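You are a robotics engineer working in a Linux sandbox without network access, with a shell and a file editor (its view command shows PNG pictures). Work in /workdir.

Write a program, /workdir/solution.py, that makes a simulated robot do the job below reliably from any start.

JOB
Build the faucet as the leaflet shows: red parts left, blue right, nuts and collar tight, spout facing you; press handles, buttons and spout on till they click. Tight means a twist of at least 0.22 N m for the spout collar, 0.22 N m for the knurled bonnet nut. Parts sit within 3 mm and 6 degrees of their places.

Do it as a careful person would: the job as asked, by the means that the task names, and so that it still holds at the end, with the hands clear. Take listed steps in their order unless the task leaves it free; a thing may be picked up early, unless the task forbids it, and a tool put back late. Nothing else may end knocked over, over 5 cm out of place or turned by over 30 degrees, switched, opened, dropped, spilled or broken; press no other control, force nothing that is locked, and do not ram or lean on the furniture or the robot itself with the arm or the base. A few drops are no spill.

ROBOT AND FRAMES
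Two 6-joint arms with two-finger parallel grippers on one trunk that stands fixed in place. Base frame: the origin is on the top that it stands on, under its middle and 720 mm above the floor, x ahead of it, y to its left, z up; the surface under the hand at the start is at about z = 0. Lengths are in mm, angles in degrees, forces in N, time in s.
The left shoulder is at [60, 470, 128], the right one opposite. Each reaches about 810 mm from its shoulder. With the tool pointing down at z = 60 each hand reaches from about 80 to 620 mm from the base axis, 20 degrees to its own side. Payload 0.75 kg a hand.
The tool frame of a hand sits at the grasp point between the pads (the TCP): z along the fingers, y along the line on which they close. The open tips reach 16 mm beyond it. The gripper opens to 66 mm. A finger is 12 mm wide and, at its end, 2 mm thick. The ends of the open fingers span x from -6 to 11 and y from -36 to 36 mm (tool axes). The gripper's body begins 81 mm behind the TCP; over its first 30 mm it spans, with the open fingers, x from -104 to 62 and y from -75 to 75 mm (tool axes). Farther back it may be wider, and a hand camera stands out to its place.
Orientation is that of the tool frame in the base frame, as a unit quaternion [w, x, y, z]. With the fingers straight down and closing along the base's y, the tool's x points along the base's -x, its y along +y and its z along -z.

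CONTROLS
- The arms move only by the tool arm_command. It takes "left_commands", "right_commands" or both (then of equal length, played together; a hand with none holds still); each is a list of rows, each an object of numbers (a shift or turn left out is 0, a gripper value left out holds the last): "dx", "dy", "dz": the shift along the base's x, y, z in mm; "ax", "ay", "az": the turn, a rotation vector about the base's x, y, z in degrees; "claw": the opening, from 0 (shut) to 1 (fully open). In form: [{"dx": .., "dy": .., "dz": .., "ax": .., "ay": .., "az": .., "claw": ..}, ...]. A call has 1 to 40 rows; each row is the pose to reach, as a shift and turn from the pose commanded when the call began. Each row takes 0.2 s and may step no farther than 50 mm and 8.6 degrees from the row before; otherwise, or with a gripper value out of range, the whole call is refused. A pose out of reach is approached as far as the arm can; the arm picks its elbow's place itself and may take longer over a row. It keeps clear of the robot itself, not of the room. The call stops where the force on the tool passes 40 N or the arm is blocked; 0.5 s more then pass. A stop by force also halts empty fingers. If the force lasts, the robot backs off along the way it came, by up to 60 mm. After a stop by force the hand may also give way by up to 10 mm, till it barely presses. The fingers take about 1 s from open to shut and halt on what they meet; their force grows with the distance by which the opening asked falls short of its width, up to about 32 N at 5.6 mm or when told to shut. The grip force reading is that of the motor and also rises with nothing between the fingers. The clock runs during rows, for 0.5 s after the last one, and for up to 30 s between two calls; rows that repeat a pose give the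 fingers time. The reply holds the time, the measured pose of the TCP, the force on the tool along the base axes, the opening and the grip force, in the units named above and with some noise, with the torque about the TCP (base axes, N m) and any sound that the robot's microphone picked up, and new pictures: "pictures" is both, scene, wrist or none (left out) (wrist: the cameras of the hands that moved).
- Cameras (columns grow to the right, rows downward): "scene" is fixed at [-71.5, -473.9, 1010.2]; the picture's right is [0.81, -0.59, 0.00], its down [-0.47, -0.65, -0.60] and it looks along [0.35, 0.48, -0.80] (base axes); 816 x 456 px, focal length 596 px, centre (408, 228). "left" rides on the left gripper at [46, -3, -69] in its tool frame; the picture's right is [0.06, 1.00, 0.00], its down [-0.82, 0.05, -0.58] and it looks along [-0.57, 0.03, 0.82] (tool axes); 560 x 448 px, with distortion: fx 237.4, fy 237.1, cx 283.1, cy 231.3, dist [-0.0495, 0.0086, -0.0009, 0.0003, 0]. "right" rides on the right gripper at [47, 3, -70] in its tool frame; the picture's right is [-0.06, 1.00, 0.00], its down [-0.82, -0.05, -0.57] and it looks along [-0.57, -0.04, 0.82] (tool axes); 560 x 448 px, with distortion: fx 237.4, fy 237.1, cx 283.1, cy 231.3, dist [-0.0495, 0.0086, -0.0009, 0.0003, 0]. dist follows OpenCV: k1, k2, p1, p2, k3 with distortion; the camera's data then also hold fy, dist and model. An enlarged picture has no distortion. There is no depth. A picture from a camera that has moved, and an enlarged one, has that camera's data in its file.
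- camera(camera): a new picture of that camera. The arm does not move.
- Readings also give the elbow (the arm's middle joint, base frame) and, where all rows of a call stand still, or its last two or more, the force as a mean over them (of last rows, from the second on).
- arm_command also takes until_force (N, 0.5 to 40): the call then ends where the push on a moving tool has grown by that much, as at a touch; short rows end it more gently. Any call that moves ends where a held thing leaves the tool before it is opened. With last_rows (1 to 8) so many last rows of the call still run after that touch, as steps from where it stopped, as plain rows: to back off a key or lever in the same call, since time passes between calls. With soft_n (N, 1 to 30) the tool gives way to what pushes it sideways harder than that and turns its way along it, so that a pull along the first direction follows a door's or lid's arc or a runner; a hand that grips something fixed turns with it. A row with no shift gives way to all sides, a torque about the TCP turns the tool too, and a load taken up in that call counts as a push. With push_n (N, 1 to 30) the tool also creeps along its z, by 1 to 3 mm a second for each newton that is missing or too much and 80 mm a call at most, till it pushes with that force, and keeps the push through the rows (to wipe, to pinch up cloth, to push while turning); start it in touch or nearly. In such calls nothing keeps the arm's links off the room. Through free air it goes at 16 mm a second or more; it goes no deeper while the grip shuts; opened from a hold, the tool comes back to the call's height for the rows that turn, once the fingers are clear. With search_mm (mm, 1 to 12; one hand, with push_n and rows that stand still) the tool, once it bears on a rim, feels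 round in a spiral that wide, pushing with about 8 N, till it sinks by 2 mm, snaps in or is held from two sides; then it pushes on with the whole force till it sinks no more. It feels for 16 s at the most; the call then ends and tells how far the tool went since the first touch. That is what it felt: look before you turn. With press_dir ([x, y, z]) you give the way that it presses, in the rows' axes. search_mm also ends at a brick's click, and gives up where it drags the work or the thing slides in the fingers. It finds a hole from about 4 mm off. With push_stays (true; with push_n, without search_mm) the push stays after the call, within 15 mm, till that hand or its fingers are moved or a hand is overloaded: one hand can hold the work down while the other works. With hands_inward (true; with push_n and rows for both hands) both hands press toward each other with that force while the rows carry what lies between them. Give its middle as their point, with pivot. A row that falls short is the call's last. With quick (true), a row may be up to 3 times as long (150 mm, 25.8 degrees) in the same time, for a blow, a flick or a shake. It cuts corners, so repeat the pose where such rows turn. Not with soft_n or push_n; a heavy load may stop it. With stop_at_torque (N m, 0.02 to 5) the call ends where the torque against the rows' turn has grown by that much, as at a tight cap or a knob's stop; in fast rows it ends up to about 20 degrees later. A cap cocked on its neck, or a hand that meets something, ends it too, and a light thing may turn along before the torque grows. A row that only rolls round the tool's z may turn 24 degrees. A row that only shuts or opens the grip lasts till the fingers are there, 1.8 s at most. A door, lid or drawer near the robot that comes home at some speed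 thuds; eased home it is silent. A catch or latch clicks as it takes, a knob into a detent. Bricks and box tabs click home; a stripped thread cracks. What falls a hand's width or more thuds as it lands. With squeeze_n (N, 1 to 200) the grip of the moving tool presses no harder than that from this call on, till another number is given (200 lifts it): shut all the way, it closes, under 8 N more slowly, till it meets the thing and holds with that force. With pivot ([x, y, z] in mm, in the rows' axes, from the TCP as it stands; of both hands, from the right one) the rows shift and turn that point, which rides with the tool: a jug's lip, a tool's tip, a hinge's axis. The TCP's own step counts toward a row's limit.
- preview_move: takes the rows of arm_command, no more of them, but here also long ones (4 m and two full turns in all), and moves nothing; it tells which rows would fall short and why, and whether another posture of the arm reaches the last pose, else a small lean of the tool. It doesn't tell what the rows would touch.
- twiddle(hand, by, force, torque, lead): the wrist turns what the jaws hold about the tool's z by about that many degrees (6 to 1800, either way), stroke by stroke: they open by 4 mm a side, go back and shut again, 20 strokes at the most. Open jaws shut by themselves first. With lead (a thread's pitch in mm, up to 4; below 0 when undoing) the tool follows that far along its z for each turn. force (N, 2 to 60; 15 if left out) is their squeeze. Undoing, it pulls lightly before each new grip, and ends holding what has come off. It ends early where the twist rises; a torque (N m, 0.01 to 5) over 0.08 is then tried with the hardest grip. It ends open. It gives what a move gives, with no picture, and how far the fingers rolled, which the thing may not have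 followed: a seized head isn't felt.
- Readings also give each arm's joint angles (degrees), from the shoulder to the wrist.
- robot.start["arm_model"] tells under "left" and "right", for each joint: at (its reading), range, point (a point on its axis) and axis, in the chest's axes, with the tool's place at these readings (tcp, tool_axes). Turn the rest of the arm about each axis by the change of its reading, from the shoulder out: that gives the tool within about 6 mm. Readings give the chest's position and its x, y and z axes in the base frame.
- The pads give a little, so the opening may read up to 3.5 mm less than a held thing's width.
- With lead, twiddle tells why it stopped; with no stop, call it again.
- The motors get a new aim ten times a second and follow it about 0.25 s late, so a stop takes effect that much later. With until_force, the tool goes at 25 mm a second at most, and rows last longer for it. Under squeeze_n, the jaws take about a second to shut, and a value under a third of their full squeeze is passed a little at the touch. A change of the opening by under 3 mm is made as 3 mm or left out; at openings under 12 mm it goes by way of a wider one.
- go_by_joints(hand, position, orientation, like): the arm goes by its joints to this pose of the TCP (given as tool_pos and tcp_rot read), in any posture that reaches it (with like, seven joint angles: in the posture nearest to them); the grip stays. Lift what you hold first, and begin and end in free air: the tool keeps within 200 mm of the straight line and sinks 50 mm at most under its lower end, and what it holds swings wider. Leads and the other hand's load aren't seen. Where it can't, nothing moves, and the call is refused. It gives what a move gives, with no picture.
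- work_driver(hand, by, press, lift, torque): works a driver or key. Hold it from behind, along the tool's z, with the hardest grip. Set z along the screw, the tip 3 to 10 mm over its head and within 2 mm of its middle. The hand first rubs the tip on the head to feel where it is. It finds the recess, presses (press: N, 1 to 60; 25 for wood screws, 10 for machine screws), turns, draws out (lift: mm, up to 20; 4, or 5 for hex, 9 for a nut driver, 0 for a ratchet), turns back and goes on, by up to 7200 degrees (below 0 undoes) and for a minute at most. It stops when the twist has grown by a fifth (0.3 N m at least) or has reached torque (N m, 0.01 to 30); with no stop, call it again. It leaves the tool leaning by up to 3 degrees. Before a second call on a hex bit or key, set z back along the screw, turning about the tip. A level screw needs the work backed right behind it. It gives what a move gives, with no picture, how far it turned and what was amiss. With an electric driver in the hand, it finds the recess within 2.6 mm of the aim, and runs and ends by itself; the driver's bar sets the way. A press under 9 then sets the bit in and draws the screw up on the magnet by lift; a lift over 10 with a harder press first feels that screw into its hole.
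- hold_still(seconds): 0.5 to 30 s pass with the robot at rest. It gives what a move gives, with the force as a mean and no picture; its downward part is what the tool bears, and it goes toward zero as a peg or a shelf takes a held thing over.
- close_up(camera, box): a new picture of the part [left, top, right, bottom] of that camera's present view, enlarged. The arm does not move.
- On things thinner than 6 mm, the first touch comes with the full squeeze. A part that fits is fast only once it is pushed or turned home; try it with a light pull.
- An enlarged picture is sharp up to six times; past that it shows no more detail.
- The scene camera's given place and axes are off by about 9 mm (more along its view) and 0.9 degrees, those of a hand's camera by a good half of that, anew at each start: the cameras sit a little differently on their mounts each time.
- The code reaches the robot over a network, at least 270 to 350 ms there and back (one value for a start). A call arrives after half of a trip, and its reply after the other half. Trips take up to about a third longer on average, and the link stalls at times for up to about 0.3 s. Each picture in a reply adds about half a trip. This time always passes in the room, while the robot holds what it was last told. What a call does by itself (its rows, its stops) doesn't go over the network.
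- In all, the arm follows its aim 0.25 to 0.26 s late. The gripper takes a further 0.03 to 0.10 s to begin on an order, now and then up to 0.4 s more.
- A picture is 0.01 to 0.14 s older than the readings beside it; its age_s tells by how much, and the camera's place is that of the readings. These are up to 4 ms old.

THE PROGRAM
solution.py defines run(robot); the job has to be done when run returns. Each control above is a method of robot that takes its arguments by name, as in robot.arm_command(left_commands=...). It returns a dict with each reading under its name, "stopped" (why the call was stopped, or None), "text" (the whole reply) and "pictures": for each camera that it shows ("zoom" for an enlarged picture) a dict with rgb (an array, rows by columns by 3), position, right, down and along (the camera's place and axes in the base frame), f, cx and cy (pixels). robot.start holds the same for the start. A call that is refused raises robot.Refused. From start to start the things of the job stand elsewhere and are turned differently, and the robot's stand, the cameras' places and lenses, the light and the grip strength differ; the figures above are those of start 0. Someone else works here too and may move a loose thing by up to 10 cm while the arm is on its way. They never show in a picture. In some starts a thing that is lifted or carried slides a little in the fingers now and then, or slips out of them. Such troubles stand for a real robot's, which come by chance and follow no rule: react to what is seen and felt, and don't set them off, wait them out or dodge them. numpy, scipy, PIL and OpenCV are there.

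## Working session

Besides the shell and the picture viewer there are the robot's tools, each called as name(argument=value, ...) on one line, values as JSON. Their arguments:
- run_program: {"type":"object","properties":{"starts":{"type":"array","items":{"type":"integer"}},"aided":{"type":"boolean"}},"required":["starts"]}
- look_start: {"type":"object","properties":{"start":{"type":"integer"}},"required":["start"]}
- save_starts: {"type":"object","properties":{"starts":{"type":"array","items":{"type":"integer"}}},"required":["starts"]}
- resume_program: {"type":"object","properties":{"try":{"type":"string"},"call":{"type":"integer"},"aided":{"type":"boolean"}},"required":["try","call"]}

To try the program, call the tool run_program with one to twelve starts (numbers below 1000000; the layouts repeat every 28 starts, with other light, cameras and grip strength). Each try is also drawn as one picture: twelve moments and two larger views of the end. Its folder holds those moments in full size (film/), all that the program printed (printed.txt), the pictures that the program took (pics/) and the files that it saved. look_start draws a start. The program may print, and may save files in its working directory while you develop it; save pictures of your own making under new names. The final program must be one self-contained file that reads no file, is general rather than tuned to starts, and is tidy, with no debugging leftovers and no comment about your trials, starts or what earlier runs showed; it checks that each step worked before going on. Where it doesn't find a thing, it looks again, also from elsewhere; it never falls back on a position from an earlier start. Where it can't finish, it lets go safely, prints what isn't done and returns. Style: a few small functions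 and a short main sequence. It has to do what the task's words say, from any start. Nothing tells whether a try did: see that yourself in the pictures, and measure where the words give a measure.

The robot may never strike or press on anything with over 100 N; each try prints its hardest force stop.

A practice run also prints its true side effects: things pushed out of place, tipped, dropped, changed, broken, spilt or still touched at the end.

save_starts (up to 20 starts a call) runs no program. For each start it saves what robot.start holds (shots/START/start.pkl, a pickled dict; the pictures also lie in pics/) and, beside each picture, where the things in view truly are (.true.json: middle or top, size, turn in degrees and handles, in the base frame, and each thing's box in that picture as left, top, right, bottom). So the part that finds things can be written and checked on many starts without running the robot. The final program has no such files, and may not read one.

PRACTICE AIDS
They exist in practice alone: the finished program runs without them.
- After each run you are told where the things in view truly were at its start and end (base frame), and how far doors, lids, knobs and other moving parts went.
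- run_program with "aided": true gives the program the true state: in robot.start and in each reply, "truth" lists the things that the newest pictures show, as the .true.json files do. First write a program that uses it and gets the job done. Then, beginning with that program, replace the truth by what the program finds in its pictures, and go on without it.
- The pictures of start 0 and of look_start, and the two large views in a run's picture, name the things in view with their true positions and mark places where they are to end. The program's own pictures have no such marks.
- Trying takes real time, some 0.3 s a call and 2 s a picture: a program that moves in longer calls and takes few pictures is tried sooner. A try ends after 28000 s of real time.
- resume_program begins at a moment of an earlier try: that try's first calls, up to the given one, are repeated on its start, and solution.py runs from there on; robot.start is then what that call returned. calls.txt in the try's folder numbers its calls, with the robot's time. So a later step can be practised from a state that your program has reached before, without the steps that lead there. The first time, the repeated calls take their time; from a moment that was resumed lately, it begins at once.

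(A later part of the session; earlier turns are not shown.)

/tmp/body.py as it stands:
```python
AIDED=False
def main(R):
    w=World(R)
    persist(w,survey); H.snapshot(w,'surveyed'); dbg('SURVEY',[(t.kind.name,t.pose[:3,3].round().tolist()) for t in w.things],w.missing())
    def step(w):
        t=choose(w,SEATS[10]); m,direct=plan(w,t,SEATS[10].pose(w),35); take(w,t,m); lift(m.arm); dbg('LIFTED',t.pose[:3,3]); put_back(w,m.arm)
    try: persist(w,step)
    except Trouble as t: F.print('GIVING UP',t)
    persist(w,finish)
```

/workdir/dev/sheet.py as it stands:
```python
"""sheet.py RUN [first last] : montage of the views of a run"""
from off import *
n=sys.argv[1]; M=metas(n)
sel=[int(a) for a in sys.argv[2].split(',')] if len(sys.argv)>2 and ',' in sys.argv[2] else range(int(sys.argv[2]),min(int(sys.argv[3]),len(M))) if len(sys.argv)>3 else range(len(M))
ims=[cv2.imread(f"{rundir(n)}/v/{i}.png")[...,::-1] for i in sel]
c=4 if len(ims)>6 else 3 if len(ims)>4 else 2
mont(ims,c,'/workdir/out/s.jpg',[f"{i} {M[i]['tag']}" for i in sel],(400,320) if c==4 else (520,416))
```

```bash
cd /workdir; cat dev/body_drop2.py; echo ------; cat dev/body_drop.py; echo -----; cat dev/body_spout.py; cat dev/stub.py | head -60
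```

```text
import os
AIDED=True
START=int(os.getcwd().split('start')[-1]) if 'start' in os.getcwd() else 0
rng=np.random.default_rng(START); DROP=[0]
def drop(w,s):
    F.lift(s); a=rng.random()*6.3; k=s.load.kind; up=rng.choice([rng.random()*86,86])
    turn=rng.random()*8 if k in(SPOUT,PLATE) else 25+rng.random()*35
    if k is not SPOUT: up=86
    goal=moved(s.tool(),np.r_[0,0,up,turn*np.cos(a),turn*np.sin(a),0])
    s.slide(goal if s.reaches(goal) and clearance(w.obstacles([s.load]),s.body(goal,66))>15 else raised(s.tool(),up),20)
    at=s.load_pose()[:3,3]; s.set_opening(66); s.send([np.zeros(6)]*12); s.set_opening(0)
    tr=truth_of(k,at); dbg('DROPPED',k.name,'turn %.0f'%turn,at,'truth',tr)
    raise Trouble('dropped on purpose')
_hover=F.hover
def hover2(w,s,place):
    if DROP[0]: DROP[0]=0; drop(w,s)
    return _hover(w,s,place)
F.hover=hover2
def trial(w,seat):
    thing=choose(w,seat); m=fetch(w,thing,seat.pose(w),50)
    if DROP[0]: DROP[0]=0; drop(w,m.arm)
    put_back(w,m.arm)
def main(R):
    w=World(R)
    persist(w,survey); H.snapshot(w,'surveyed')
    for i in (8,9,12):
        try:
            DROP[0]=1
            if i==12: build(w,SEATS[i])
            else: persist(w,trial,SEATS[i])
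            H.snapshot(w,str(i)); dbg('DONE',SEATS[i].kind.name); print('DONE',i)
        except Trouble as t: F.print('GIVING UP',t)
    persist(w,finish)
------
import os
AIDED=True
START=int(os.getcwd().split('start')[-1]) if 'start' in os.getcwd() else 0
rng=np.random.default_rng(START); DROP=[0]
def _draw(r,arm):
    if r is None: dbg('  DRAW')
wrapf(F,'draw_out',_draw)
_hover=F.hover
def hover2(w,s,place):
    if DROP[0]:
        DROP[0]=0; F.lift(s); a=rng.random()*6.3; k=s.load.kind; up=rng.choice([rng.random()*86,86])
        turn=rng.random()*(8 if k in(SPOUT,PLATE) else 50)*min(1,up/60)
        goal=moved(s.tool(),np.r_[0,0,up,turn*np.cos(a),turn*np.sin(a),0])
        s.slide(goal if s.reaches(goal) and clearance(w.obstacles([s.load]),s.body(goal,66))>15 else raised(s.tool(),up),20)
        at=s.load_pose()[:3,3]; s.set_opening(66); s.send([np.zeros(6)]*12); s.set_opening(0)
        tr=truth_of(k,at); dbg('DROPPED',k.name,'turn %.0f'%turn,at,'truth',tr)
        if k is SPOUT:
            s.load=None; s.grip=None; s.set_opening(66); s.slide(raised(s.tool(),40)); H.snapshot(w,'spoutdrop')
            for out,roll in ((10,0),(0,70)):
                F.travel(w,s,F.viewpoint(w,s,np.array(tr[0],float),330,out,0,roll)); H.TAG[0]='spoutlying'; s.view(s.picture()); s.zoom(np.array(tr[0])+grid((-120,120),(-120,120),[0]))
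            raise SystemError
        raise Trouble('dropped on purpose')
    return _hover(w,s,place)
F.hover=hover2
def main(R):
    w=World(R)
    try:
        persist(w,survey); H.snapshot(w,'surveyed')
        for i,seat in enumerate(SEATS):
            DROP[0]=seat.kind is SPOUT or rng.random()<(0.8 if seat.kind is HANDLE else 0.55)
            build(w,seat); H.snapshot(w,str(i)); dbg('DONE',seat.kind.name)
    except Trouble as t: F.print('GIVING UP',t)
    except SystemError: return
    persist(w,finish)
-----
import os
AIDED=True
START=int(os.getcwd().split('start')[-1]) if 'start' in os.getcwd() else 0
rng=np.random.default_rng(START); ERR=[None]
_put=F.put_on
def put2(w,arm,entry,place,short):
    a=rng.random()*6.3; e=pose(np.r_[np.cos(a),np.sin(a),0]*(1.0+rng.random()*1.2)*(START%2)); dbg('ERR',e[:3,3],'jaws',heading((place@inv(arm.hold))[:,1]))
    return _put(w,arm,e@entry,e@place,short)
F.put_on=put2
def _sw(r,arm,turn):
    if r is None: dbg('SWIVEL',turn,'truth',truth_of(SPOUT,arm.tool()[:3,3]))
    else: dbg('SWIVELLED truth',truth_of(SPOUT,arm.tool()[:3,3]))
wrapf(F,'swivel',_sw)
def main(R):
    w=World(R)
    persist(w,survey); H.snapshot(w,'surveyed')
    try:
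        build(w,SEATS[12]); dbg('DONE',truth_of(SPOUT,w.slab[:3,3]),w.slab[:2,3])
    except Trouble as t: F.print('GIVING UP',t)
    persist(w,finish)
import faucet as F, numpy as np, glob, json, os
from faucet import *
NAMES={'faucet deck plate':PLATE,'spout collar':COLLAR,'knurled bonnet nut':NUT,'handle dome':DOME,'cross handle':HANDLE,'red valve cartridge':RED_CARTRIDGE,'blue valve cartridge':BLUE_CARTRIDGE,'red index button':RED_BUTTON,'blue index button':BLUE_BUTTON,'gooseneck spout':SPOUT,'faucet parts block':BLOCK,'leaflet':LEAFLET}
def things_from(truths):
    out=[]
    for t in truths:
        k=NAMES.get(t['name']); c=np.array(t['centre'])
        if k is None: continue
        T=pose((c[0],c[1],t['foot_top_z'][0]),(0,0,t['yaw'] if k.spins or k in(BLOCK,LEAFLET,SPOUT) else 0))
        if k is LEAFLET: T=T@about('z',90)@pose((-96,0,0))
        if k is BLOCK: T=T@about('z',90)
        if k is SPOUT: T=T@about('z',-90)@pose((-55,0,0))
        if not any(o.kind is k and norm(o.pose[:2,3]-T[:2,3])<15 for o in out): out.append(Thing(k,T))
    return out
def all_truth(R): return [t for l in R.log for t in (l[3].get('truth') or [])]+list(R.start.get('truth') or [])
def show(R,word):
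    tr=R.close_up(camera='scene',box=[0,0,816,456]).get('truth') or []
    return [(t['name'],t['centre'],t['yaw'],t['tilt'],t['foot_top_z']) for t in tr if word in t['name']]
```

```bash
cd /workdir; cp dev/body_drop2.py /tmp/body.py; dev/mk
```

```text
(no output)
```

run_program(starts=[112,113,115,117,120,122,126,129], aided=true)

```text
start 112: the program ran to its end; ended at 1020 s after 422 calls; force stops 0; side effects: none; picture: runs/053_start112/film.png
truly, at the start (base frame, mm): faucet deck plate middle [337.0, 312.0, 6.0], turned 7.0 degrees; red valve cartridge middle [285.0, -239.0, 45.0], turned -23.0 degrees; handle dome middle [17.0, 174.0, 16.0], turned -166.0 degrees; blue valve cartridge middle [179.0, 49.0, 33.0], turned -166.0 degrees; handle dome middle [42.0, 336.0, 16.0], turned 7.0 degrees; spout collar middle [446.0, 408.0, 14.0], turned -158.0 degrees; knurled bonnet nut middle [410.0, 571.0, 10.0], turned 143.0 degrees; cross handle middle [514.0, -337.0, 17.0], turned -85.0 degrees; knurled bonnet nut middle [295.0, 464.0, 10.0], turned -134.0 degrees; cross handle middle [170.0, -38.0, 17.0], turned 60.0 degrees; blue index button middle [451.0, -247.0, 9.0], turned -62.0 degrees; gooseneck spout middle [318.0, -328.0, 120.0], turned -31.0 degrees; faucet parts block middle [275.0, -236.0, 20.0], turned -121.0 degrees
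truly, at the end (base frame, mm): faucet deck plate middle [337.0, 312.0, 6.0], turned 7.0 degrees; red valve cartridge middle [287.0, -237.0, 45.0], turned -22.0 degrees; handle dome middle [17.0, 174.0, 16.0], turned -166.0 degrees; blue valve cartridge middle [179.0, 49.0, 33.0], turned -166.0 degrees; handle dome middle [42.0, 336.0, 16.0], turned 7.0 degrees; spout collar middle [446.0, 408.0, 14.0], turned -158.0 degrees; knurled bonnet nut middle [410.0, 571.0, 10.0], turned 143.0 degrees; cross handle middle [642.0, -409.0, 17.0], turned -128.0 degrees; red index button middle [262.0, -374.0, 9.0], turned 25.0 degrees; knurled bonnet nut middle [295.0, 464.0, 10.0], turned -134.0 degrees; cross handle middle [123.0, 179.0, 17.0], turned 43.0 degrees; blue index button middle [451.0, -247.0, 9.0], turned -62.0 degrees; gooseneck spout middle [232.0, 59.0, 173.0], turned -89.0 degrees; faucet parts block middle [276.0, -235.0, 20.0], turned -121.0 degrees
Trying again: dropped on purpose.
Trying again: the hand does not get to the handle.
Trying again: the handle is not between the fingers.
DONE 8
Trying again: dropped on purpose.
DONE 9
Trying again: dropped on purpose.
DONE 12

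start 113: the program ran to its end; ended at 1201 s after 508 calls; force stops 0; side effects: none; picture: runs/053_start113/film.png
truly, at the start (base frame, mm): faucet deck plate middle [339.0, 391.0, 6.0], turned -3.0 degrees; red valve cartridge middle [171.0, -252.0, 33.0], turned 165.0 degrees; handle dome middle [126.0, 229.0, 16.0], turned 147.0 degrees; handle dome middle [157.0, 64.0, 16.0], turned -114.0 degrees; spout collar middle [429.0, 24.0, 14.0], turned 80.0 degrees; knurled bonnet nut middle [336.0, 144.0, 10.0], turned 53.0 degrees; cross handle middle [488.0, -489.0, 17.0], turned 158.0 degrees; red index button middle [411.0, -276.0, 9.0], turned 107.0 degrees; knurled bonnet nut middle [414.0, 200.0, 10.0], turned 175.0 degrees; cross handle middle [267.0, -626.0, 17.0], turned -31.0 degrees; blue index button middle [166.0, -591.0, 9.0], turned 63.0 degrees; gooseneck spout middle [391.0, -453.0, 120.0], turned -4.0 degrees; leaflet middle [583.0, -7.0, 133.0], turned -87.0 degrees; faucet parts block middle [310.0, -392.0, 20.0], turned -94.0 degrees
truly, at the end (base frame, mm): faucet deck plate middle [339.0, 391.0, 6.0], turned -3.0 degrees; red valve cartridge middle [171.0, -252.0, 33.0], turned 165.0 degrees; handle dome middle [126.0, 229.0, 16.0], turned 147.0 degrees; blue valve cartridge middle [188.0, -376.0, 33.0], turned 178.0 degrees; handle dome middle [157.0, 64.0, 16.0], turned -114.0 degrees; spout collar middle [429.0, 24.0, 14.0], turned 80.0 degrees; knurled bonnet nut middle [336.0, 144.0, 10.0], turned 53.0 degrees; cross handle middle [459.0, -462.0, 17.0], turned 90.0 degrees; red index button middle [411.0, -276.0, 9.0], turned 107.0 degrees; knurled bonnet nut middle [414.0, 200.0, 10.0], turned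 175.0 degrees; cross handle middle [141.0, -20.0, 17.0], turned 120.0 degrees; blue index button middle [166.0, -591.0, 9.0], turned 63.0 degrees; gooseneck spout middle [232.0, -141.0, 173.0], turned -89.0 degrees; faucet parts block middle [310.0, -391.0, 20.0], turned -94.0 degrees
Trying again: dropped on purpose.
Trying again: the handle is not between the fingers.
Trying again: the handle is not between the fingers.
Trying again: the handle is not between the fingers.
Trying again: the handle is not between the fingers.
DONE 8
Trying again: dropped on purpose.
Trying again: the handle is not what it seemed.
DONE 9
Trying again: dropped on purpose.
DONE 12

start 115: the program ran to its end; ended at 818 s after 365 calls; force stops 0; side effects: none; picture: runs/053_start115/film.png
truly, at the start (base frame, mm): faucet deck plate middle [391.0, -118.0, 6.0], turned -97.0 degrees; red valve cartridge middle [381.0, -338.0, 33.0], turned 72.0 degrees; handle dome middle [78.0, -196.0, 16.0], turned -19.0 degrees; blue valve cartridge middle [191.0, -542.0, 33.0], turned -113.0 degrees; handle dome middle [147.0, 59.0, 16.0], turned 0.0 degrees; spout collar middle [364.0, 185.0, 14.0], turned -157.0 degrees; knurled bonnet nut middle [238.0, 176.0, 10.0], turned 115.0 degrees; cross handle middle [207.0, -671.0, 17.0], turned -6.0 degrees; red index button middle [435.0, -219.0, 9.0], turned 14.0 degrees; knurled bonnet nut middle [486.0, 266.0, 10.0], turned 111.0 degrees; cross handle middle [301.0, -674.0, 17.0], turned 138.0 degrees; blue index button middle [170.0, -271.0, 9.0], turned 55.0 degrees; gooseneck spout middle [434.0, -592.0, 120.0], turned 2.0 degrees; faucet parts block middle [348.0, -539.0, 20.0], turned -88.0 degrees; leaflet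 middle [578.0, -189.0, 133.0], turned -91.0 degrees
truly, at the end (base frame, mm): faucet deck plate middle [391.0, -118.0, 6.0], turned -97.0 degrees; red valve cartridge middle [381.0, -338.0, 33.0], turned 72.0 degrees; handle dome middle [78.0, -196.0, 16.0], turned -19.0 degrees; blue valve cartridge middle [191.0, -542.0, 33.0], turned -113.0 degrees; handle dome middle [147.0, 59.0, 16.0], turned 0.0 degrees; spout collar middle [364.0, 185.0, 14.0], turned -157.0 degrees; knurled bonnet nut middle [238.0, 176.0, 10.0], turned 115.0 degrees; cross handle middle [254.0, -849.0, 17.0], turned -139.0 degrees; red index button middle [435.0, -219.0, 9.0], turned 14.0 degrees; knurled bonnet nut middle [486.0, 266.0, 10.0], turned 111.0 degrees; cross handle middle [305.0, -665.0, 17.0], turned -55.0 degrees; blue index button middle [170.0, -271.0, 9.0], turned 55.0 degrees; gooseneck spout middle [232.0, -237.0, 173.0], turned -93.0 degrees; faucet parts block middle [346.0, -539.0, 20.0], turned -88.0 degrees; leaflet middle [578.0, -189.0, 133.0], turned -91.0 degrees
Trying again: dropped on purpose.
DONE 8
Trying again: dropped on purpose.
DONE 9
Trying again: dropped on purpose.
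DONE 12

start 117: the program ran to its end; ended at 949 s after 389 calls; force stops 0; side effects: none; picture: runs/053_start117/film.png
truly, at the start (base frame, mm): faucet deck plate middle [63.0, 209.0, 6.0], turned -112.0 degrees; red valve cartridge middle [218.0, -248.0, 33.0], turned 156.0 degrees; handle dome middle [358.0, 474.0, 16.0], turned 99.0 degrees; blue valve cartridge middle [426.0, -229.0, 33.0], turned 45.0 degrees; handle dome middle [392.0, 173.0, 16.0], turned -46.0 degrees; spout collar middle [453.0, 463.0, 14.0], turned 18.0 degrees; knurled bonnet nut middle [225.0, 470.0, 10.0], turned 80.0 degrees; cross handle middle [77.0, -91.0, 17.0], turned -119.0 degrees; red index button middle [305.0, -367.0, 9.0], turned -119.0 degrees; knurled bonnet nut middle [303.0, 605.0, 10.0], turned -104.0 degrees; cross handle middle [391.0, -18.0, 17.0], turned 11.0 degrees; blue index button middle [350.0, 52.0, 9.0], turned -114.0 degrees; gooseneck spout middle [348.0, -235.0, 120.0], turned 2.0 degrees; faucet parts block middle [262.0, -181.0, 20.0], turned -88.0 degrees; leaflet middle [567.0, 133.0, 133.0], turned -90.0 degrees
truly, at the end (base frame, mm): faucet deck plate middle [63.0, 209.0, 6.0], turned -112.0 degrees; red valve cartridge middle [218.0, -248.0, 33.0], turned 156.0 degrees; handle dome middle [358.0, 474.0, 16.0], turned 99.0 degrees; blue valve cartridge middle [426.0, -229.0, 33.0], turned 45.0 degrees; handle dome middle [392.0, 173.0, 16.0], turned -46.0 degrees; spout collar middle [453.0, 463.0, 14.0], turned 18.0 degrees; knurled bonnet nut middle [225.0, 470.0, 10.0], turned 80.0 degrees; cross handle middle [462.0, -401.0, 17.0], turned 150.0 degrees; red index button middle [305.0, -367.0, 9.0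], turned -119.0 degrees; knurled bonnet nut middle [303.0, 605.0, 10.0], turned -104.0 degrees; cross handle middle [399.0, -22.0, 17.0], turned 12.0 degrees; blue index button middle [350.0, 52.0, 9.0], turned -114.0 degrees; gooseneck spout middle [182.0, 110.0, 173.0], turned -90.0 degrees; faucet parts block middle [262.0, -182.0, 20.0], turned -88.0 degrees
Trying again: dropped on purpose.
DONE 8
Trying again: dropped on purpose.
DONE 9
Trying again: dropped on purpose.
DONE 12

start 120: the program ran to its end; ended at 1024 s after 446 calls; force stops 0; side effects: none; picture: runs/053_start120/film.png
truly, at the start (base frame, mm): faucet deck plate middle [338.0, 230.0, 6.0], turned -180.0 degrees; red valve cartridge middle [449.0, -288.0, 33.0], turned -99.0 degrees; handle dome middle [453.0, 115.0, 16.0], turned -6.0 degrees; blue valve cartridge middle [287.0, -404.0, 33.0], turned 2.0 degrees; handle dome middle [61.0, 130.0, 16.0], turned 154.0 degrees; spout collar middle [519.0, 308.0, 14.0], turned -167.0 degrees; knurled bonnet nut middle [146.0, 303.0, 10.0], turned 77.0 degrees; cross handle middle [480.0, -511.0, 17.0], turned 166.0 degrees; red index button middle [177.0, -407.0, 9.0], turned -147.0 degrees; knurled bonnet nut middle [450.0, 376.0, 10.0], turned -127.0 degrees; cross handle middle [405.0, -32.0, 17.0], turned -46.0 degrees; blue index button middle [488.0, -354.0, 9.0], turned -138.0 degrees; gooseneck spout middle [360.0, -364.0, 120.0], turned 2.0 degrees; faucet parts block middle [274.0, -311.0, 20.0], turned -88.0 degrees; leaflet middle [615.0, 0.0, 133.0], turned -89.0 degrees
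truly, at the end (base frame, mm): faucet deck plate middle [338.0, 230.0, 6.0], turned -180.0 degrees; red valve cartridge middle [449.0, -288.0, 33.0], turned -99.0 degrees; handle dome middle [453.0, 115.0, 16.0], turned -6.0 degrees; blue valve cartridge middle [287.0, -404.0, 33.0], turned 2.0 degrees; handle dome middle [61.0, 130.0, 16.0], turned 154.0 degrees; spout collar middle [519.0, 308.0, 14.0], turned -167.0 degrees; knurled bonnet nut middle [146.0, 303.0, 10.0], turned 77.0 degrees; cross handle middle [479.0, -511.0, 17.0], turned 163.0 degrees; knurled bonnet nut middle [450.0, 376.0, 10.0], turned -127.0 degrees; cross handle middle [139.0, 3.0, 17.0], turned -180.0 degrees; blue index button middle [440.0, -269.0, 9.0], turned -21.0 degrees; gooseneck spout middle [232.0, -39.0, 173.0], turned -91.0 degrees; faucet parts block middle [273.0, -311.0, 20.0], turned -88.0 degrees
Trying again: dropped on purpose.
Trying again: the handle is not between the fingers.
DONE 8
Trying again: dropped on purpose.
DONE 9
Trying again: dropped on purpose.
DONE 12

start 122: the program ran to its end; ended at 1901 s after 706 calls; force stops 10, the hardest at 60 N; side effects: none; picture: runs/053_start122/film.png
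truly, at the start (base frame, mm): faucet deck plate middle [230.0, 282.0, 6.0], turned -178.0 degrees; red valve cartridge middle [399.0, -124.0, 33.0], turned -8.0 degrees; handle dome middle [405.0, 77.0, 16.0], turned -119.0 degrees; blue valve cartridge middle [466.0, -370.0, 33.0], turned 2.0 degrees; handle dome middle [389.0, -39.0, 16.0], turned -29.0 degrees; spout collar middle [429.0, 271.0, 14.0], turned 40.0 degrees; knurled bonnet nut middle [190.0, 430.0, 10.0], turned 77.0 degrees; cross handle middle [258.0, -420.0, 17.0], turned 22.0 degrees; red index button middle [289.0, -225.0, 9.0], turned 84.0 degrees; knurled bonnet nut middle [375.0, 358.0, 10.0], turned 99.0 degrees; cross handle middle [336.0, -519.0, 17.0], turned 49.0 degrees; blue index button middle [149.0, -343.0, 9.0], turned -100.0 degrees; gooseneck spout middle [407.0, -363.0, 120.0], turned 1.0 degrees; leaflet middle [587.0, -106.0, 133.0], turned -84.0 degrees; faucet parts block middle [321.0, -308.0, 20.0], turned -89.0 degrees
truly, at the end (base frame, mm): faucet deck plate middle [230.0, 282.0, 6.0], turned -178.0 degrees; red valve cartridge middle [399.0, -124.0, 33.0], turned -8.0 degrees; handle dome middle [405.0, 77.0, 16.0], turned -119.0 degrees; blue valve cartridge middle [464.0, -433.0, 10.0], turned 5.0 degrees; handle dome middle [389.0, -39.0, 16.0], turned -29.0 degrees; spout collar middle [429.0, 271.0, 14.0], turned 40.0 degrees; knurled bonnet nut middle [190.0, 430.0, 10.0], turned 77.0 degrees; cross handle middle [280.0, -322.0, 39.0], turned -180.0 degrees; red index button middle [289.0, -225.0, 9.0], turned 84.0 degrees; knurled bonnet nut middle [375.0, 358.0, 10.0], turned 99.0 degrees; cross handle middle [131.0, -61.0, 17.0], turned -59.0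 degrees; gooseneck spout middle [244.0, 0.0, 172.0], turned -133.0 degrees; faucet parts block middle [322.0, -310.0, 20.0], turned -88.0 degrees
Trying again: dropped on purpose.
Trying again: the handle is not where it was seen.
DONE 8
Trying again: dropped on purpose.
Trying again: the handle is not between the fingers.
DONE 9
Trying again: dropped on purpose.
Trying again: the spout is not where it was seen.
Trying again: the spout is not where it was seen.
Trying again: the right arm was stopped: stopped in row 6 (right hand): the force on the tool passed its limit at 55 N (the readings are from after the stop); the commanded pose is now the measured one.
Trying again: the right arm was stopped: stopped in row 2 (right hand): the force on the tool passed its limit at 60 N (the readings are from after the stop); the commanded pose is now the measured one.
Trying again: the right arm was stopped: stopped in row 3 (right hand): the force on the tool passed its limit at 47 N (the readings are from after the stop); the commanded pose is now the measured one.
Trying again: the right arm was stopped: stopped in row 3 (right hand): the force on the tool passed its limit at 47 N (the readings are from after the stop); the commanded pose is now the measured one.
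Trying again: the right arm was stopped: stopped in row 3 (right hand): the force on the tool passed its limit at 56 N (the readings are from after the stop); the commanded pose is now the measured one.
Trying again: the right arm was stopped: stopped in row 4 (right hand): the force on the tool passed its limit at 40 N (the readings are from after the stop); the commanded pose is now the measured one.
Trying again: the right arm was stopped: stopped in row 4 (right hand): the force on the tool passed its limit at 40 N (the readings are from after the stop); the commanded pose is now the measured one.
Trying again: the right arm was stopped: stopped in row 4 (right hand): the force on the tool passed its limit at 41 N (the readings are from after the stop); the commanded pose is now the measured one.
GIVING UP the right arm was stopped: stopped in row 3 (right hand): the force on the tool passed its limit at 42 N (the readings are from after the stop); the commanded pose is now the measured one
Trying again: the right arm was stopped: stopped in row 5 (right hand): the force on the tool passed its limit at 40 N (the readings are from after the stop); the commanded pose is now the measured one.

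start 126: the program ran to its end; ended at 1360 s after 545 calls; force stops 0; side effects: none; picture: runs/053_start126/film.png
truly, at the start (base frame, mm): faucet deck plate middle [436.0, 73.0, 6.0], turned -89.0 degrees; red valve cartridge middle [189.0, -147.0, 33.0], turned -155.0 degrees; handle dome middle [466.0, 438.0, 16.0], turned 172.0 degrees; blue valve cartridge middle [155.0, -200.0, 33.0], turned 2.0 degrees; handle dome middle [34.0, 298.0, 16.0], turned 25.0 degrees; spout collar middle [257.0, 241.0, 14.0], turned 32.0 degrees; knurled bonnet nut middle [206.0, 378.0, 10.0], turned -102.0 degrees; cross handle middle [384.0, -548.0, 17.0], turned 4.0 degrees; red index button middle [417.0, 25.0, 21.0], turned -132.0 degrees; knurled bonnet nut middle [395.0, 313.0, 10.0], turned 61.0 degrees; cross handle middle [441.0, -152.0, 17.0], turned 50.0 degrees; blue index button middle [261.0, -235.0, 9.0], turned -143.0 degrees; gooseneck spout middle [459.0, -380.0, 120.0], turned 10.0 degrees; faucet parts block middle [366.0, -339.0, 20.0], turned -80.0 degrees; leaflet middle [625.0, -116.0, 133.0], turned -91.0 degrees
truly, at the end (base frame, mm): faucet deck plate middle [436.0, 73.0, 6.0], turned -89.0 degrees; red valve cartridge middle [189.0, -147.0, 33.0], turned -155.0 degrees; handle dome middle [466.0, 438.0, 16.0], turned 172.0 degrees; blue valve cartridge middle [155.0, -200.0, 33.0], turned 2.0 degrees; handle dome middle [34.0, 298.0, 16.0], turned 25.0 degrees; spout collar middle [257.0, 241.0, 14.0], turned 32.0 degrees; knurled bonnet nut middle [206.0, 378.0, 10.0], turned -102.0 degrees; cross handle middle [383.0, -547.0, 17.0], turned 17.0 degrees; red index button middle [417.0, 25.0, 21.0], turned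 -132.0 degrees; knurled bonnet nut middle [395.0, 313.0, 10.0], turned 61.0 degrees; cross handle middle [176.0, 202.0, 17.0], turned 164.0 degrees; blue index button middle [261.0, -235.0, 9.0], turned -143.0 degrees; gooseneck spout middle [232.0, -38.0, 173.0], turned -92.0 degrees; faucet parts block middle [363.0, -341.0, 20.0], turned -80.0 degrees
Trying again: dropped on purpose.
Trying again: the handle is not between the fingers.
DONE 8
Trying again: the handle is not between the fingers.
DONE 9
Trying again: dropped on purpose.
DONE 12

start 129: the program ran to its end; ended at 824 s after 353 calls; force stops 0; side effects: none; picture: runs/053_start129/film.png
truly, at the start (base frame, mm): faucet deck plate middle [347.0, 60.0, 6.0], turned -1.0 degrees; red valve cartridge middle [144.0, -568.0, 33.0], turned -107.0 degrees; handle dome middle [309.0, 227.0, 16.0], turned 102.0 degrees; blue valve cartridge middle [424.0, -239.0, 33.0], turned -163.0 degrees; handle dome middle [406.0, -152.0, 16.0], turned 129.0 degrees; spout collar middle [431.0, 154.0, 14.0], turned -12.0 degrees; knurled bonnet nut middle [183.0, 201.0, 10.0], turned -170.0 degrees; cross handle middle [210.0, -607.0, 17.0], turned 84.0 degrees; red index button middle [379.0, -625.0, 9.0], turned -40.0 degrees; knurled bonnet nut middle [521.0, 191.0, 10.0], turned -106.0 degrees; cross handle middle [485.0, -426.0, 17.0], turned -134.0 degrees; blue index button middle [342.0, -583.0, 9.0], turned 74.0 degrees; gooseneck spout middle [404.0, -500.0, 120.0], turned 0.0 degrees; leaflet middle [611.0, -120.0, 133.0], turned -90.0 degrees; faucet parts block middle [319.0, -445.0, 20.0], turned -90.0 degrees
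truly, at the end (base frame, mm): faucet deck plate middle [347.0, 60.0, 6.0], turned -1.0 degrees; red valve cartridge middle [144.0, -568.0, 33.0], turned -107.0 degrees; handle dome middle [309.0, 227.0, 16.0], turned 102.0 degrees; blue valve cartridge middle [424.0, -239.0, 33.0], turned -163.0 degrees; handle dome middle [406.0, -152.0, 16.0], turned 129.0 degrees; spout collar middle [431.0, 154.0, 14.0], turned -12.0 degrees; knurled bonnet nut middle [183.0, 201.0, 10.0], turned -170.0 degrees; cross handle middle [117.0, -229.0, 19.0], turned 154.0 degrees; red index button middle [238.0, -517.0, 9.0], turned -24.0 degrees; cross handle middle [472.0, -425.0, 17.0], turned -134.0 degrees; blue index button middle [342.0, -583.0, 9.0], turned 74.0 degrees; gooseneck spout middle [232.0, -190.0, 173.0], turned -90.0 degrees; faucet parts block middle [318.0, -445.0, 20.0], turned -90.0 degrees
Trying again: dropped on purpose.
DONE 8
Trying again: dropped on purpose.
Trying again: the handle is not what it seemed.
Trying again: the handle is not between the fingers.
DONE 9
Trying again: dropped on purpose.
DONE 12
```

```bash
cd /workdir; dev/lg 053_start122 'DROPPED spout' 'PLAN|settle|STOP|TOOK|Trying|SNAP|LOWER|load|DROP|measure v [0-9]+ spout \[(4|12|6|2)' 90 | awk '!/measure/ || (++n%6==1)'; echo; dev/lg 053_start115 'DROPPED spout' 'PLAN|STOP|TOOK|Trying|SNAP|LOWER|press|DROP|measure v [0-9]+ spout \[(4|12|6|2)' 50 | tail -22
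```

```text
[544] DROPPED spout turn 0 [ 417.31 -304.5 142.91] truth ([509.0, -427.0, 12.0], 179.0, 92, [-6.0, 30.0])
[544] PRINT Trying again: dropped on purpose.
[558] measure v 191 spout [4. 4. 1.5 0.7 0.7 7. ] share 0.12 32 moved [ 6.18 1.79 -0.12 -2.26 2.43 -5.12]
[559] measure v 192 spout [4. 4. 1.5 0.7 0.7 7. ] share 0.19 41 moved [-13.11 0.47 1.05 0.39 1.59 12.63]
[559] measure v 192 spout [4. 4. 1.5 0.7 0.7 7. ] share 0.18 48 moved [-14.69 -3.17 0.58 -0.04 -1.71 -9.58]
[559] measure v 192 spout [4. 4. 1.5 0.7 0.7 7. ] share 0.17 44 moved [-2.93 21.21 -1. -2.55 0.17 4.28]
[563] PLAN spout [ 396.76 -397.53 15.59] right False cost 15.5 lean 90 [ 210.78 -500. 13.92] tilts 92>90 15.3s
[568] settle 3 [ 0.17 -0.47 -0.49 0.02 0.12 -0.12]
[572] TOOK spout open 17.2 gf 29.1 F [-3.8 -1.5 5.1] [11. 29. 88. 2. 67. -1.]
[574] load spout change [ 0.02 0.35 1.39 0.01 -0.23 0.08] vs nominal [-0.22 -0.34 1.17 0.16 -0.03 -0.34] open 17.2 gf 28.7 F [ 1.4 0. -8.4]
[576] load spout change [-0.09 -0.04 -0.05 0.01 0.04 0.02] vs nominal [-0.31 -0.39 1.12 0.17 0.01 -0.32] open 17.2 gf 29.4 F [1. 0.1 2.4]
[579] settle 3 [ 0.6 -0.79 0.81 0.33 -0.17 -0.32]
[585] PLAN spout [ 211.81 -500.26 13.92] right True cost 2.1 lean 52 [293.01 -38.86 61. ] tilts 90>0 0.3s
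[590] settle 3 [-0.2 1. 0.47 0.12 0.31 0.05]
[594] TOOK spout open 17.2 gf 28.7 F [ 1.9 -0.5 3.4] [ -5. 25. 108. -2. 89. -5.]
[596] load spout change [ 0.06 0.02 -0.14 -0.01 -0.02 0. ] vs nominal [ 0.65 0.03 0.56 0.08 -0.26 -0.08] open 17.2 gf 28.8 F [ 1.5 -0.8 -8.3]
[599] load spout change [ 0.65 -0.06 -0.5 0.04 -0.05 -0.05] vs nominal [ 1.29 -0.03 0.06 0.12 -0.3 -0.12] open 17.2 gf 28.6 F [0.8 0.8 3.8]
[602] settle 3 [-0.03 0.57 0.21 -0.16 -0.04 -0.06]
[602] LOWER from [ 0.05 0.23 30.2 -0.16 -0.04 -0.06] [ 62. -3. 111. -4. 23. 6.]
[607] LOWER to [ 0.94 -0.57 -0.33 -0.14 -0.12 -0.26] 
[608] load spout change [ 0.81 -0.03 -1.05 0.02 0.7 -0.05] vs nominal [ 2.1 -0.05 -0.99 0.13 0.39 -0.17] open 17.2 gf 29.3 F [0.7 0.1 3.5]
[615] measure v 207 spout [4. 4. 1.5 0.7 0.7 7. ] share 0.80 212 moved [ 0.26 0.9 -1.73 1.7 2.31 0.45]
[626] settle 9 [ 0.23 -0.77 -3.16 -0.31 0.23 0.19]
[636] settle 9 [-1.68 0.97 -0.4 0.12 0.2 -0.2 ]
[640] TOOK spout open 17.2 gf 28.9 F [-1.4 -4.3 1.2] [ 60. 2. 106. 6. 33. -3.]
[649] measure v 212 spout [4. 4. 1.5 0.7 0.7 7. ] share 0.26 62 moved [ 4.85 10.06 0.99 1.08 0.24 -1.36]
[649] measure v 212 spout [4. 4. 1.5 0.7 0.7 7. ] share 0.26 68 moved [ -2.91 -1.13 0.49 0.59 -0.77 -14.13]
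[649] measure v 212 spout [4. 4. 1.5 0.7 0.7 7. ] share 0.17 43 moved [-2.95 -7.61 0. 2.85 1.57 -3.42]
[649] PRINT Trying again: the spout is not where it was seen.
[651] measure v 213 spout [2 2 3 8 8 4] share 0.19 19 moved [-3.43 -4.4 -5.09 15.73 -4.56 -3.49]
[657] measure v 219 spout [4. 4. 1.5 0.7 0.7 7. ] share 0.15 39 moved [ 4.81 9.58 -1.9 -1.99 3.03 -26. ]
[657] measure v 219 spout [4. 4. 1.5 0.7 0.7 7. ] share 0.22 44 moved [ 5.8 -8.83 2.04 -0.85 -0.77 -18.59]
[657] measure v 219 spout [4. 4. 1.5 0.7 0.7 7. ] share 0.14 38 moved [ -7.9 -1.34 -2.63 1.54 1.24 -27.23]

[269] measure v 106 spout [2. 2. 1. 2. 2. 2.] share 0.67 116 moved [-0.06 0.22 -0.5 -0.19 0.12 -0.09]
[272] TOOK spout open 17.3 gf 32.7 F [-0.1 -2.7 4.4] [-64. 18. 115. 25. 78. 3.]
[286] LOWER from [ 0.56 0.38 29.4 -0.21 -0.14 -0.21] [ 74. 7. 106. -50. 105. 124.]
[289] press 5 2s went [-0. 0.1 0. 0. -0. -0. ] open 17.3 gf 32.1 F [-1. -0.4 6.5]
[299] LOWER from [-0.46 0.13 28.84 0.2 -0.06 0.24] [ 74. 7. 106. -50. 104. 124.]
[304] LOWER to [ 0.19 -0.8 0.35 -0.26 -0.01 -0.18] 
[306] press 1 2s went [ 0. 0.45 -1.92 -0.03 -0.01 0.15] open 17.3 gf 33.0 F [-0.1 1.5 3.4]
[312] measure v 112 spout [4. 4. 1.5 0.7 0.7 7. ] share 0.69 148 moved [-0.27 -1.23 -1.8 -1.04 1.65 0.01]
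[314] measure v 113 spout [6. 6. 0.5 0.3 0.3 0.3] share 0.68 117 moved [-0.11 -0.57 1.55 -0.26 0.11 -0.2 ]
[318] measure v 114 spout [2. 2. 0.5 0.3 0.3 0.1] share 0.70 119 moved [-0.71 0.77 0.22 -0.09 0.25 -0.01]
[321] TOOK spout open 17.0 gf 32.9 F [6.5 6.9 2.8] [44. -4. 96. 3. 91. 14.]
[323] press 1 2s went [-0.1 -0.1 0. 0.07 -0.06 0.2 ] open 17.0 gf 32.7 F [6.5 5.9 5.4]
[329] measure v 115 spout [4. 4. 1.5 0.7 0.7 7. ] share 0.77 206 moved [ 2.2 -0.45 -1.17 -0.41 0. -0.01]
[331] measure v 116 spout [6. 6. 0.5 0.3 0.3 0.3] share 0.74 106 moved [-0.25 0.49 0.88 0.32 -0.05 0.63]
[335] measure v 117 spout [2. 2. 0.5 0.3 0.3 0.1] share 0.75 106 moved [ 0.26 0.08 -0. -0.02 -0.1 0. ]
[338] TOOK spout open 17.3 gf 32.9 F [-2.8 -0.8 1.6] [ 41. -23. 127. 12. 49. -25.]
[340] press 1 1s went [ 0.1 -0. -0. -0.01 0.04 0.14] open 17.0 gf 32.7 F [-4.6 -1.1 0.5]
[346] measure v 118 spout [4. 4. 1.5 0.7 0.7 7. ] share 0.75 191 moved [-0.74 1.37 -1.08 0. 0.09 -1.15]
[348] measure v 119 spout [6. 6. 0.5 0.3 0.3 0.3] share 0.71 150 moved [ 0.58 -0.51 0.69 0.11 0.04 0.13]
[352] measure v 120 spout [2. 2. 0.5 0.3 0.3 0.1] share 0.79 162 moved [ 0.55 0.15 -0.07 0.05 -0.33 -0. ]
[355] TOOK spout open 17.0 gf 33.2 F [ 1.7 -0.6 4.1] [ 23. -21. 130. 46. 58. -88.]
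[357] press 12 2s went [ 1.69 4.22 -1.21 1.69 -0.06 -0.8 ] open 17.3 gf 32.9 F [-1.8 -3.4 16.1]
```

View /workdir/runs/053_start122/film.png

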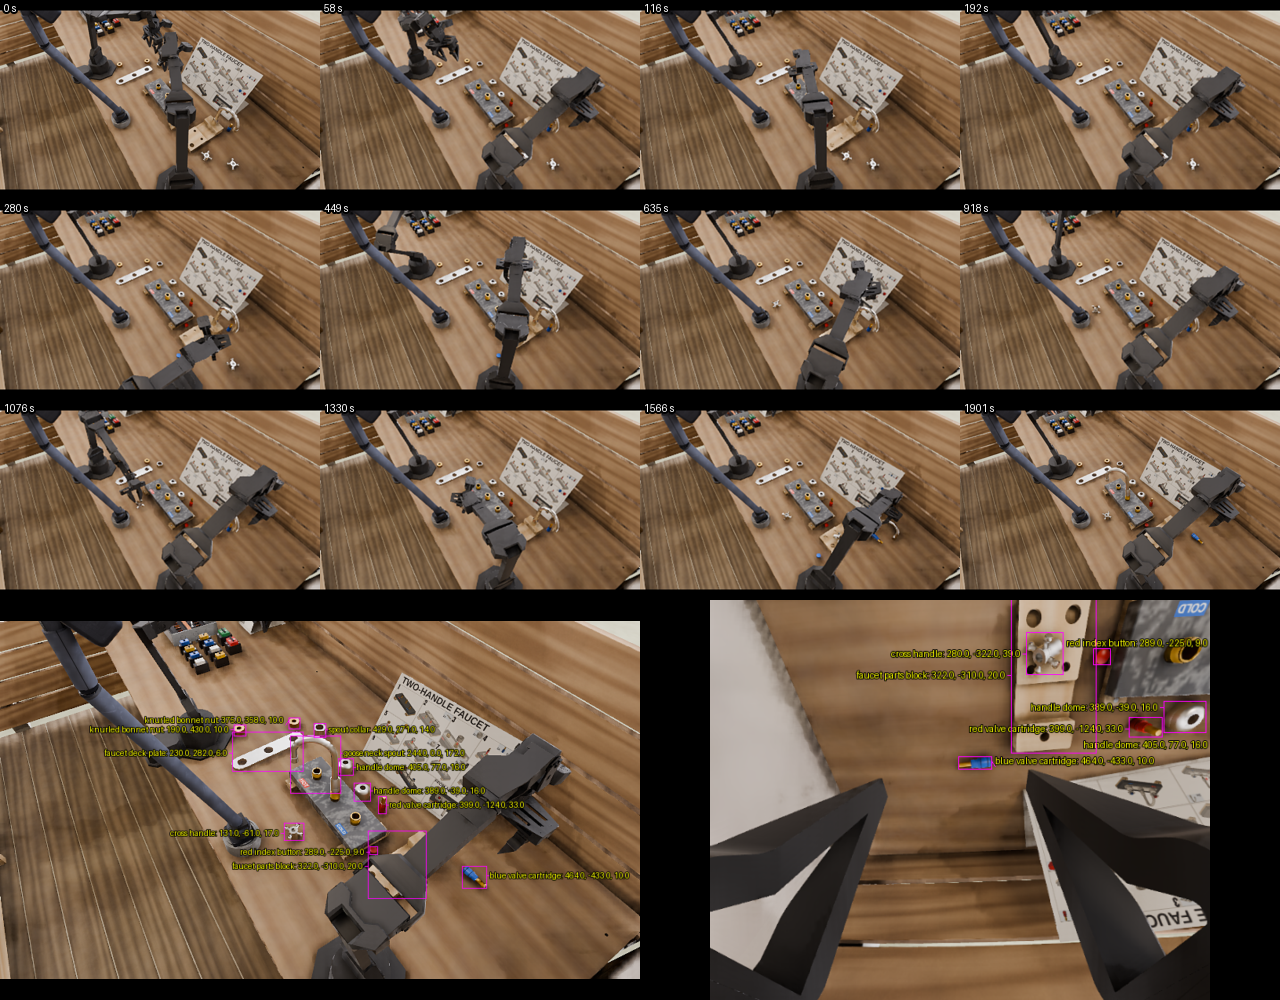

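```bash
cd /workdir; awk '/^\[612 /{f=1} f' runs/053_start122/dbg.txt | grep -a -v -E "measure v (21[2-9]|2[2-9][0-9]) spout \[(4|2 2)" | sed -E 's/ M \[[^]]*\]//; s/ [0-9]+s\]/]/; s/ +/ /g' | cut -c1-200 | head -60; grep -a -E "^\[(64[0-9]|65[0-9]|66[0-9]) " runs/053_start122/dbg.txt | grep -a -E "spout \[(4|2 2)" | awk '{for(i=1;i<=NF;i++) if($i=="share") print $1,$5,$(i+1)}' | sort -k2,2n -k3,3nr | awk '!s[$2]++'; grep -a -E "^\[35[5-9] " runs/053_start115/dbg.txt | cut -c1-220
```

```text
[612] slide [-17.17 -29.03 20.38] miss [-1.28 -0.29 0.77 0.28 -0.34 0.19] F [ 4.3 6.2 -1.3] {}
[613] slide [ -6.66 -13.17 11.72] miss [-0.62 1.13 0.75 0.26 0.07 0.07] F [ 4.2 8.4 -1.1] {}
[615] measure v 207 spout [4. 4. 1.5 0.7 0.7 7. ] share 0.80 212 moved [ 0.26 0.9 -1.73 1.7 2.31 0.45]
[617] measure v 208 spout [6. 6. 0.5 0.3 0.3 0.3] share 0.74 161 moved [-0.55 -0.34 0.59 -0.03 -0.05 0.04]
[626] settle 9 [ 0.23 -0.77 -3.16 -0.31 0.23 0.19]
[627] measure v 209 spout [2. 2. 0.5 0.3 0.3 0.1] share 0.78 162 moved [-0.65 -0.08 -0.08 0.13 0.26 0.03]
[636] settle 9 [-1.68 0.97 -0.4 0.12 0.2 -0.2 ]
[637] measure v 210 spout [2. 2. 0.5 0.3 0.3 0.1] share 0.72 151 moved [-0.71 0.63 0.17 0.07 -0.03 0.01]
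[638] slide [ 12.26 22.81 -29.9 ] miss [ 1.17 -0.73 0.56 -0.14 0.08 -0.17] F [-4.4 -7. -0.7] {}
[639] slide [ 0.25 3.65 -4.36] miss [ 1.32 1.05 3.14 0.57 -0.49 -0.07] F [-1.4 -3.3 0.9] {}
[640] TOOK spout open 17.2 gf 28.9 F [-1.4 -4.3 1.2] [ 60. 2. 106. 6. 33. -3.]
[642] press 1 {} 1s went [0. 0. 0. 0. 0. 0.] open 17.2 gf 28.4 F [-0.2 -6.3 2.3] {}
[644] slide [-4.73 2.25 6.04] miss [-1.44 -0.31 -3.51 -0.77 0.62 0.28] F [ -2.8 -13.8 -2.8] {}
[645] slide [-23.42 12.12 35.24] miss [-1.99 0.5 -2.07 -0.16 0.22 0.03] F [ -1.5 -14. -4.6] {}
[646] slide [-9.84 5.12 17.18] miss [-0.64 -0.62 0.76 0.46 -0.15 -0.12] F [ -1.7 -15.5 -6.1] {}
[648] measure v 211 spout [4. 4. 1.5 0.7 0.7 7. ] share 0.29 69 moved [ 5.16 8.61 1.02 0.51 -0.79 19.47]
[649] PRINT Trying again: the spout is not where it was seen.
[654] IDENT v 217 pale [ 326.21 -305.01] -> ('block', 0, array([ 326., -303., 4.])) lock0:0.66/42 0.8s
[654] SCAN right [138.42 -14.64 276.4 ] [ 79.37 24.36 45.97 2.2 111.87 68.87] sees 63 wall -775 missing ['handle']
[660] IDENT v 223 grey [203.75 -91.73] -> ('handle', 61.5, array([228., -82., 3.])) llar0:0.30/14 dome0:0.16/3 ndle0:0.22/11 llar90:0.37/20 dome90:0.45/24 dome180:0.18/7 ndle61:0.45/37 ndle180:0.18/6 
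[661] measure v 224 spout [12. 12. 6. 12. 12. 12.] share 0.25 61 moved [ -8.76 13.69 -47.73 20.79 -23.76 -12.5 ]
[661] SCAN right [ 252.27 -138.47 287.14] [ 59.51 5.47 71.64 0.9 104.7 -71.29] sees 58 wall -775 missing []
[664] IDENT v 226 grey [184.98 -15.63] -> None ndle0:0.19/6 ndle61:0.25/12 ndle180:0.09/2 7.4s
[665] measure v 227 spout [12. 12. 6. 12. 12. 12.] share 0.22 57 moved [ 8.73 -17.2 12.01 5.08 16.49 4.84]
[665] SCAN right [288.72 -71.81 292.08] [ 59.97 6.93 71.05 0.41 84.12 -140.63] sees 42 wall -775 missing []
[670] measure v 229 spout [12. 12. 6. 12. 12. 12.] share 0.15 40 moved [ 51.94 -23.36 -36.88 -12.62 26.93 -10.91]
[670] SCAN left [320.63 373.11 287.18] [-20.09 -15.02 94.7 -1. 102.13 -71.69] sees 87 wall -775 missing []
[674] measure v 231 spout [12. 12. 6. 12. 12. 12.] share 0.27 58 moved [-5.44 3.93 -0.85 49.07 8.57 -5.41]
[674] SCAN right [ 196.69 -585.25 290.76] [ -40.48 -46.24 117.03 0.76 90.61 -141.09] sees 104 wall -775 missing []
[677] IDENT v 233 grey [ 463.54 -411.13] -> None llar0:0.23/8 dome0:0.18/4 ndle0:0.23/11 llar90:0.30/14 dome90:0.25/10 dome180:0.16/5 ndle61:0.35/19 ndle180:0.15/4 10.8s
[678] measure v 234 spout [12. 12. 6. 12. 12. 12.] share 0.34 86 moved [-12.09 5.71 -34.26 18.03 17.36 -7.03]
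[678] SCAN right [ 353.36 -223.87 289.43] [ 39.22 5.42 71.26 1.6 104.93 -1.98] sees 32 wall -775 missing []
[682] measure v 236 spout [12. 12. 6. 12. 12. 12.] share 0.19 49 moved [ -2.13 36.32 -15.3 1.22 9.32 0.31]
[682] SCAN left [195.1 356.62 291.62] [ -39.63 -46.95 117.2 -0.99 91.26 -141.63] sees 100 wall -775 missing []
[685] measure v 238 spout [12. 12. 6. 12. 12. 12.] share 0.31 80 moved [ 0.79 -3.81 -13.84 4.74 -13.52 0.41]
[685] SCAN left [255.58 139.13 288.85] [ -59.06 -7.82 89.34 -1.31 81.08 -141.06] sees 72 wall -775 missing []
[689] IDENT v 240 grey [ 460.18 -415.59] -> None llar0:0.16/4 dome0:0.18/4 ndle0:0.26/12 llar90:0.26/10 dome90:0.21/8 dome180:0.15/5 ndle61:0.27/14 ndle180:0.19/6 10.6s
[690] measure v 241 spout [12. 12. 6. 12. 12. 12.] share 0.45 83 moved [ 22.94 -96.2 -108.04 -54.14 -5.34 -10.72]
[690] SCAN right [ 274.63 -291.83 289.74] [ 39.16 -14.67 93.8 1. 102.67 -1.54] sees 60 wall -775 missing []
[693] PRINT Trying again: the spout is not where it was seen.
[694] STOP arm_command stopped in row 6 (right hand): the force on the tool passed its limit at 55 N (the readings are from after the stop); the commanded pose is now the measured one
[694] PRINT Trying again: the right arm was stopped: stopped in row 6 (right hand): the force on the tool passed its limit at 55 N (the readings are from after the stop); the commanded pose is now the
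[695] STOP arm_command stopped in row 2 (right hand): the force on the tool passed its limit at 60 N (the readings are from after the stop); the commanded pose is now the measured one
[695] PRINT Trying again: the right arm was stopped: stopped in row 2 (right hand): the force on the tool passed its limit at 60 N (the readings are from after the stop); the commanded pose is now the
[696] STOP arm_command stopped in row 3 (right hand): the force on the tool passed its limit at 47 N (the readings are from after the stop); the commanded pose is now the measured one
[696] PRINT Trying again: the right arm was stopped: stopped in row 3 (right hand): the force on the tool passed its limit at 47 N (the readings are from after the stop); the commanded pose is now the
[697] STOP arm_command stopped in row 3 (right hand): the force on the tool passed its limit at 47 N (the readings are from after the stop); the commanded pose is now the measured one
[697] PRINT Trying again: the right arm was stopped: stopped in row 3 (right hand): the force on the tool passed its limit at 47 N (the readings are from after the stop); the commanded pose is now the
[698] STOP arm_command stopped in row 3 (right hand): the force on the tool passed its limit at 56 N (the readings are from after the stop); the commanded pose is now the measured one
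[698] PRINT Trying again: the right arm was stopped: stopped in row 3 (right hand): the force on the tool passed its limit at 56 N (the readings are from after the stop); the commanded pose is now the
[699] STOP arm_command stopped in row 4 (right hand): the force on the tool passed its limit at 40 N (the readings are from after the stop); the commanded pose is now the measured one
[699] PRINT Trying again: the right arm was stopped: stopped in row 4 (right hand): the force on the tool passed its limit at 40 N (the readings are from after the stop); the commanded pose is now the
[700] STOP arm_command stopped in row 4 (right hand): the force on the tool passed its limit at 40 N (the readings are from after the stop); the commanded pose is now the measured one
[700] PRINT Trying again: the right arm was stopped: stopped in row 4 (right hand): the force on the tool passed its limit at 40 N (the readings are from after the stop); the commanded pose is now the
[701] STOP arm_command stopped in row 4 (right hand): the force on the tool passed its limit at 41 N (the readings are from after the stop); the commanded pose is now the measured one
[701] PRINT Trying again: the right arm was stopped: stopped in row 4 (right hand): the force on the tool passed its limit at 41 N (the readings are from after the stop); the commanded pose is now the
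[702] STOP arm_command stopped in row 3 (right hand): the force on the tool passed its limit at 42 N (the readings are from after the stop); the commanded pose is now the measured one
[702] PRINT GIVING UP the right arm was stopped: stopped in row 3 (right hand): the force on the tool passed its limit at 42 N (the readings are from after the stop); the commanded pose is now the mea
[704] STOP arm_command stopped in row 5 (right hand): the force on the tool passed its limit at 40 N (the readings are from after the stop); the commanded pose is now the measured one
[704] PRINT Trying again: the right arm was stopped: stopped in row 5 (right hand): the force on the tool passed its limit at 40 N (the readings are from after the stop); the commanded pose is now the
[648 211 0.29
[649 212 0.29
[651 213 0.27
[656 218 0.12
[657 219 0.24
[355 798s]   TOOK spout open 17.0 gf 33.2 F [ 1.7 -0.6  4.1] M [-0.12  0.08  0.19] [ 23. -21. 130.  46.  58. -88.]
[357 802s]    press 12 {} 2s went [ 1.69  4.22 -1.21  1.69 -0.06 -0.8 ] open 17.3 gf 32.9 F [-1.8 -3.4 16.1] M [-0.22  0.3   0.14] {}
[358 804s]    press 20 {} 2s went [ 0.68 -2.28 -1.74  0.24  0.08 -0.39] open 17.3 gf 33.1 F [ -8.7 -12.   25.6] M [-0.21  0.57  0.22] {'heard': 'snap'}
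[359 805s]    press 1 {} 1s went [ 0.54 -1.2   0.16 -0.83  0.78 -0.31] open 17.3 gf 33.1 F [-1.9  0.1 -0.1] M [ 0.29  0.1  -0.25] {}
```

```bash
cd /workdir; dev/py dev/sheet.py 53:122 207,211,212,213,214,215,219,220; echo ok
```

```text
ok
```

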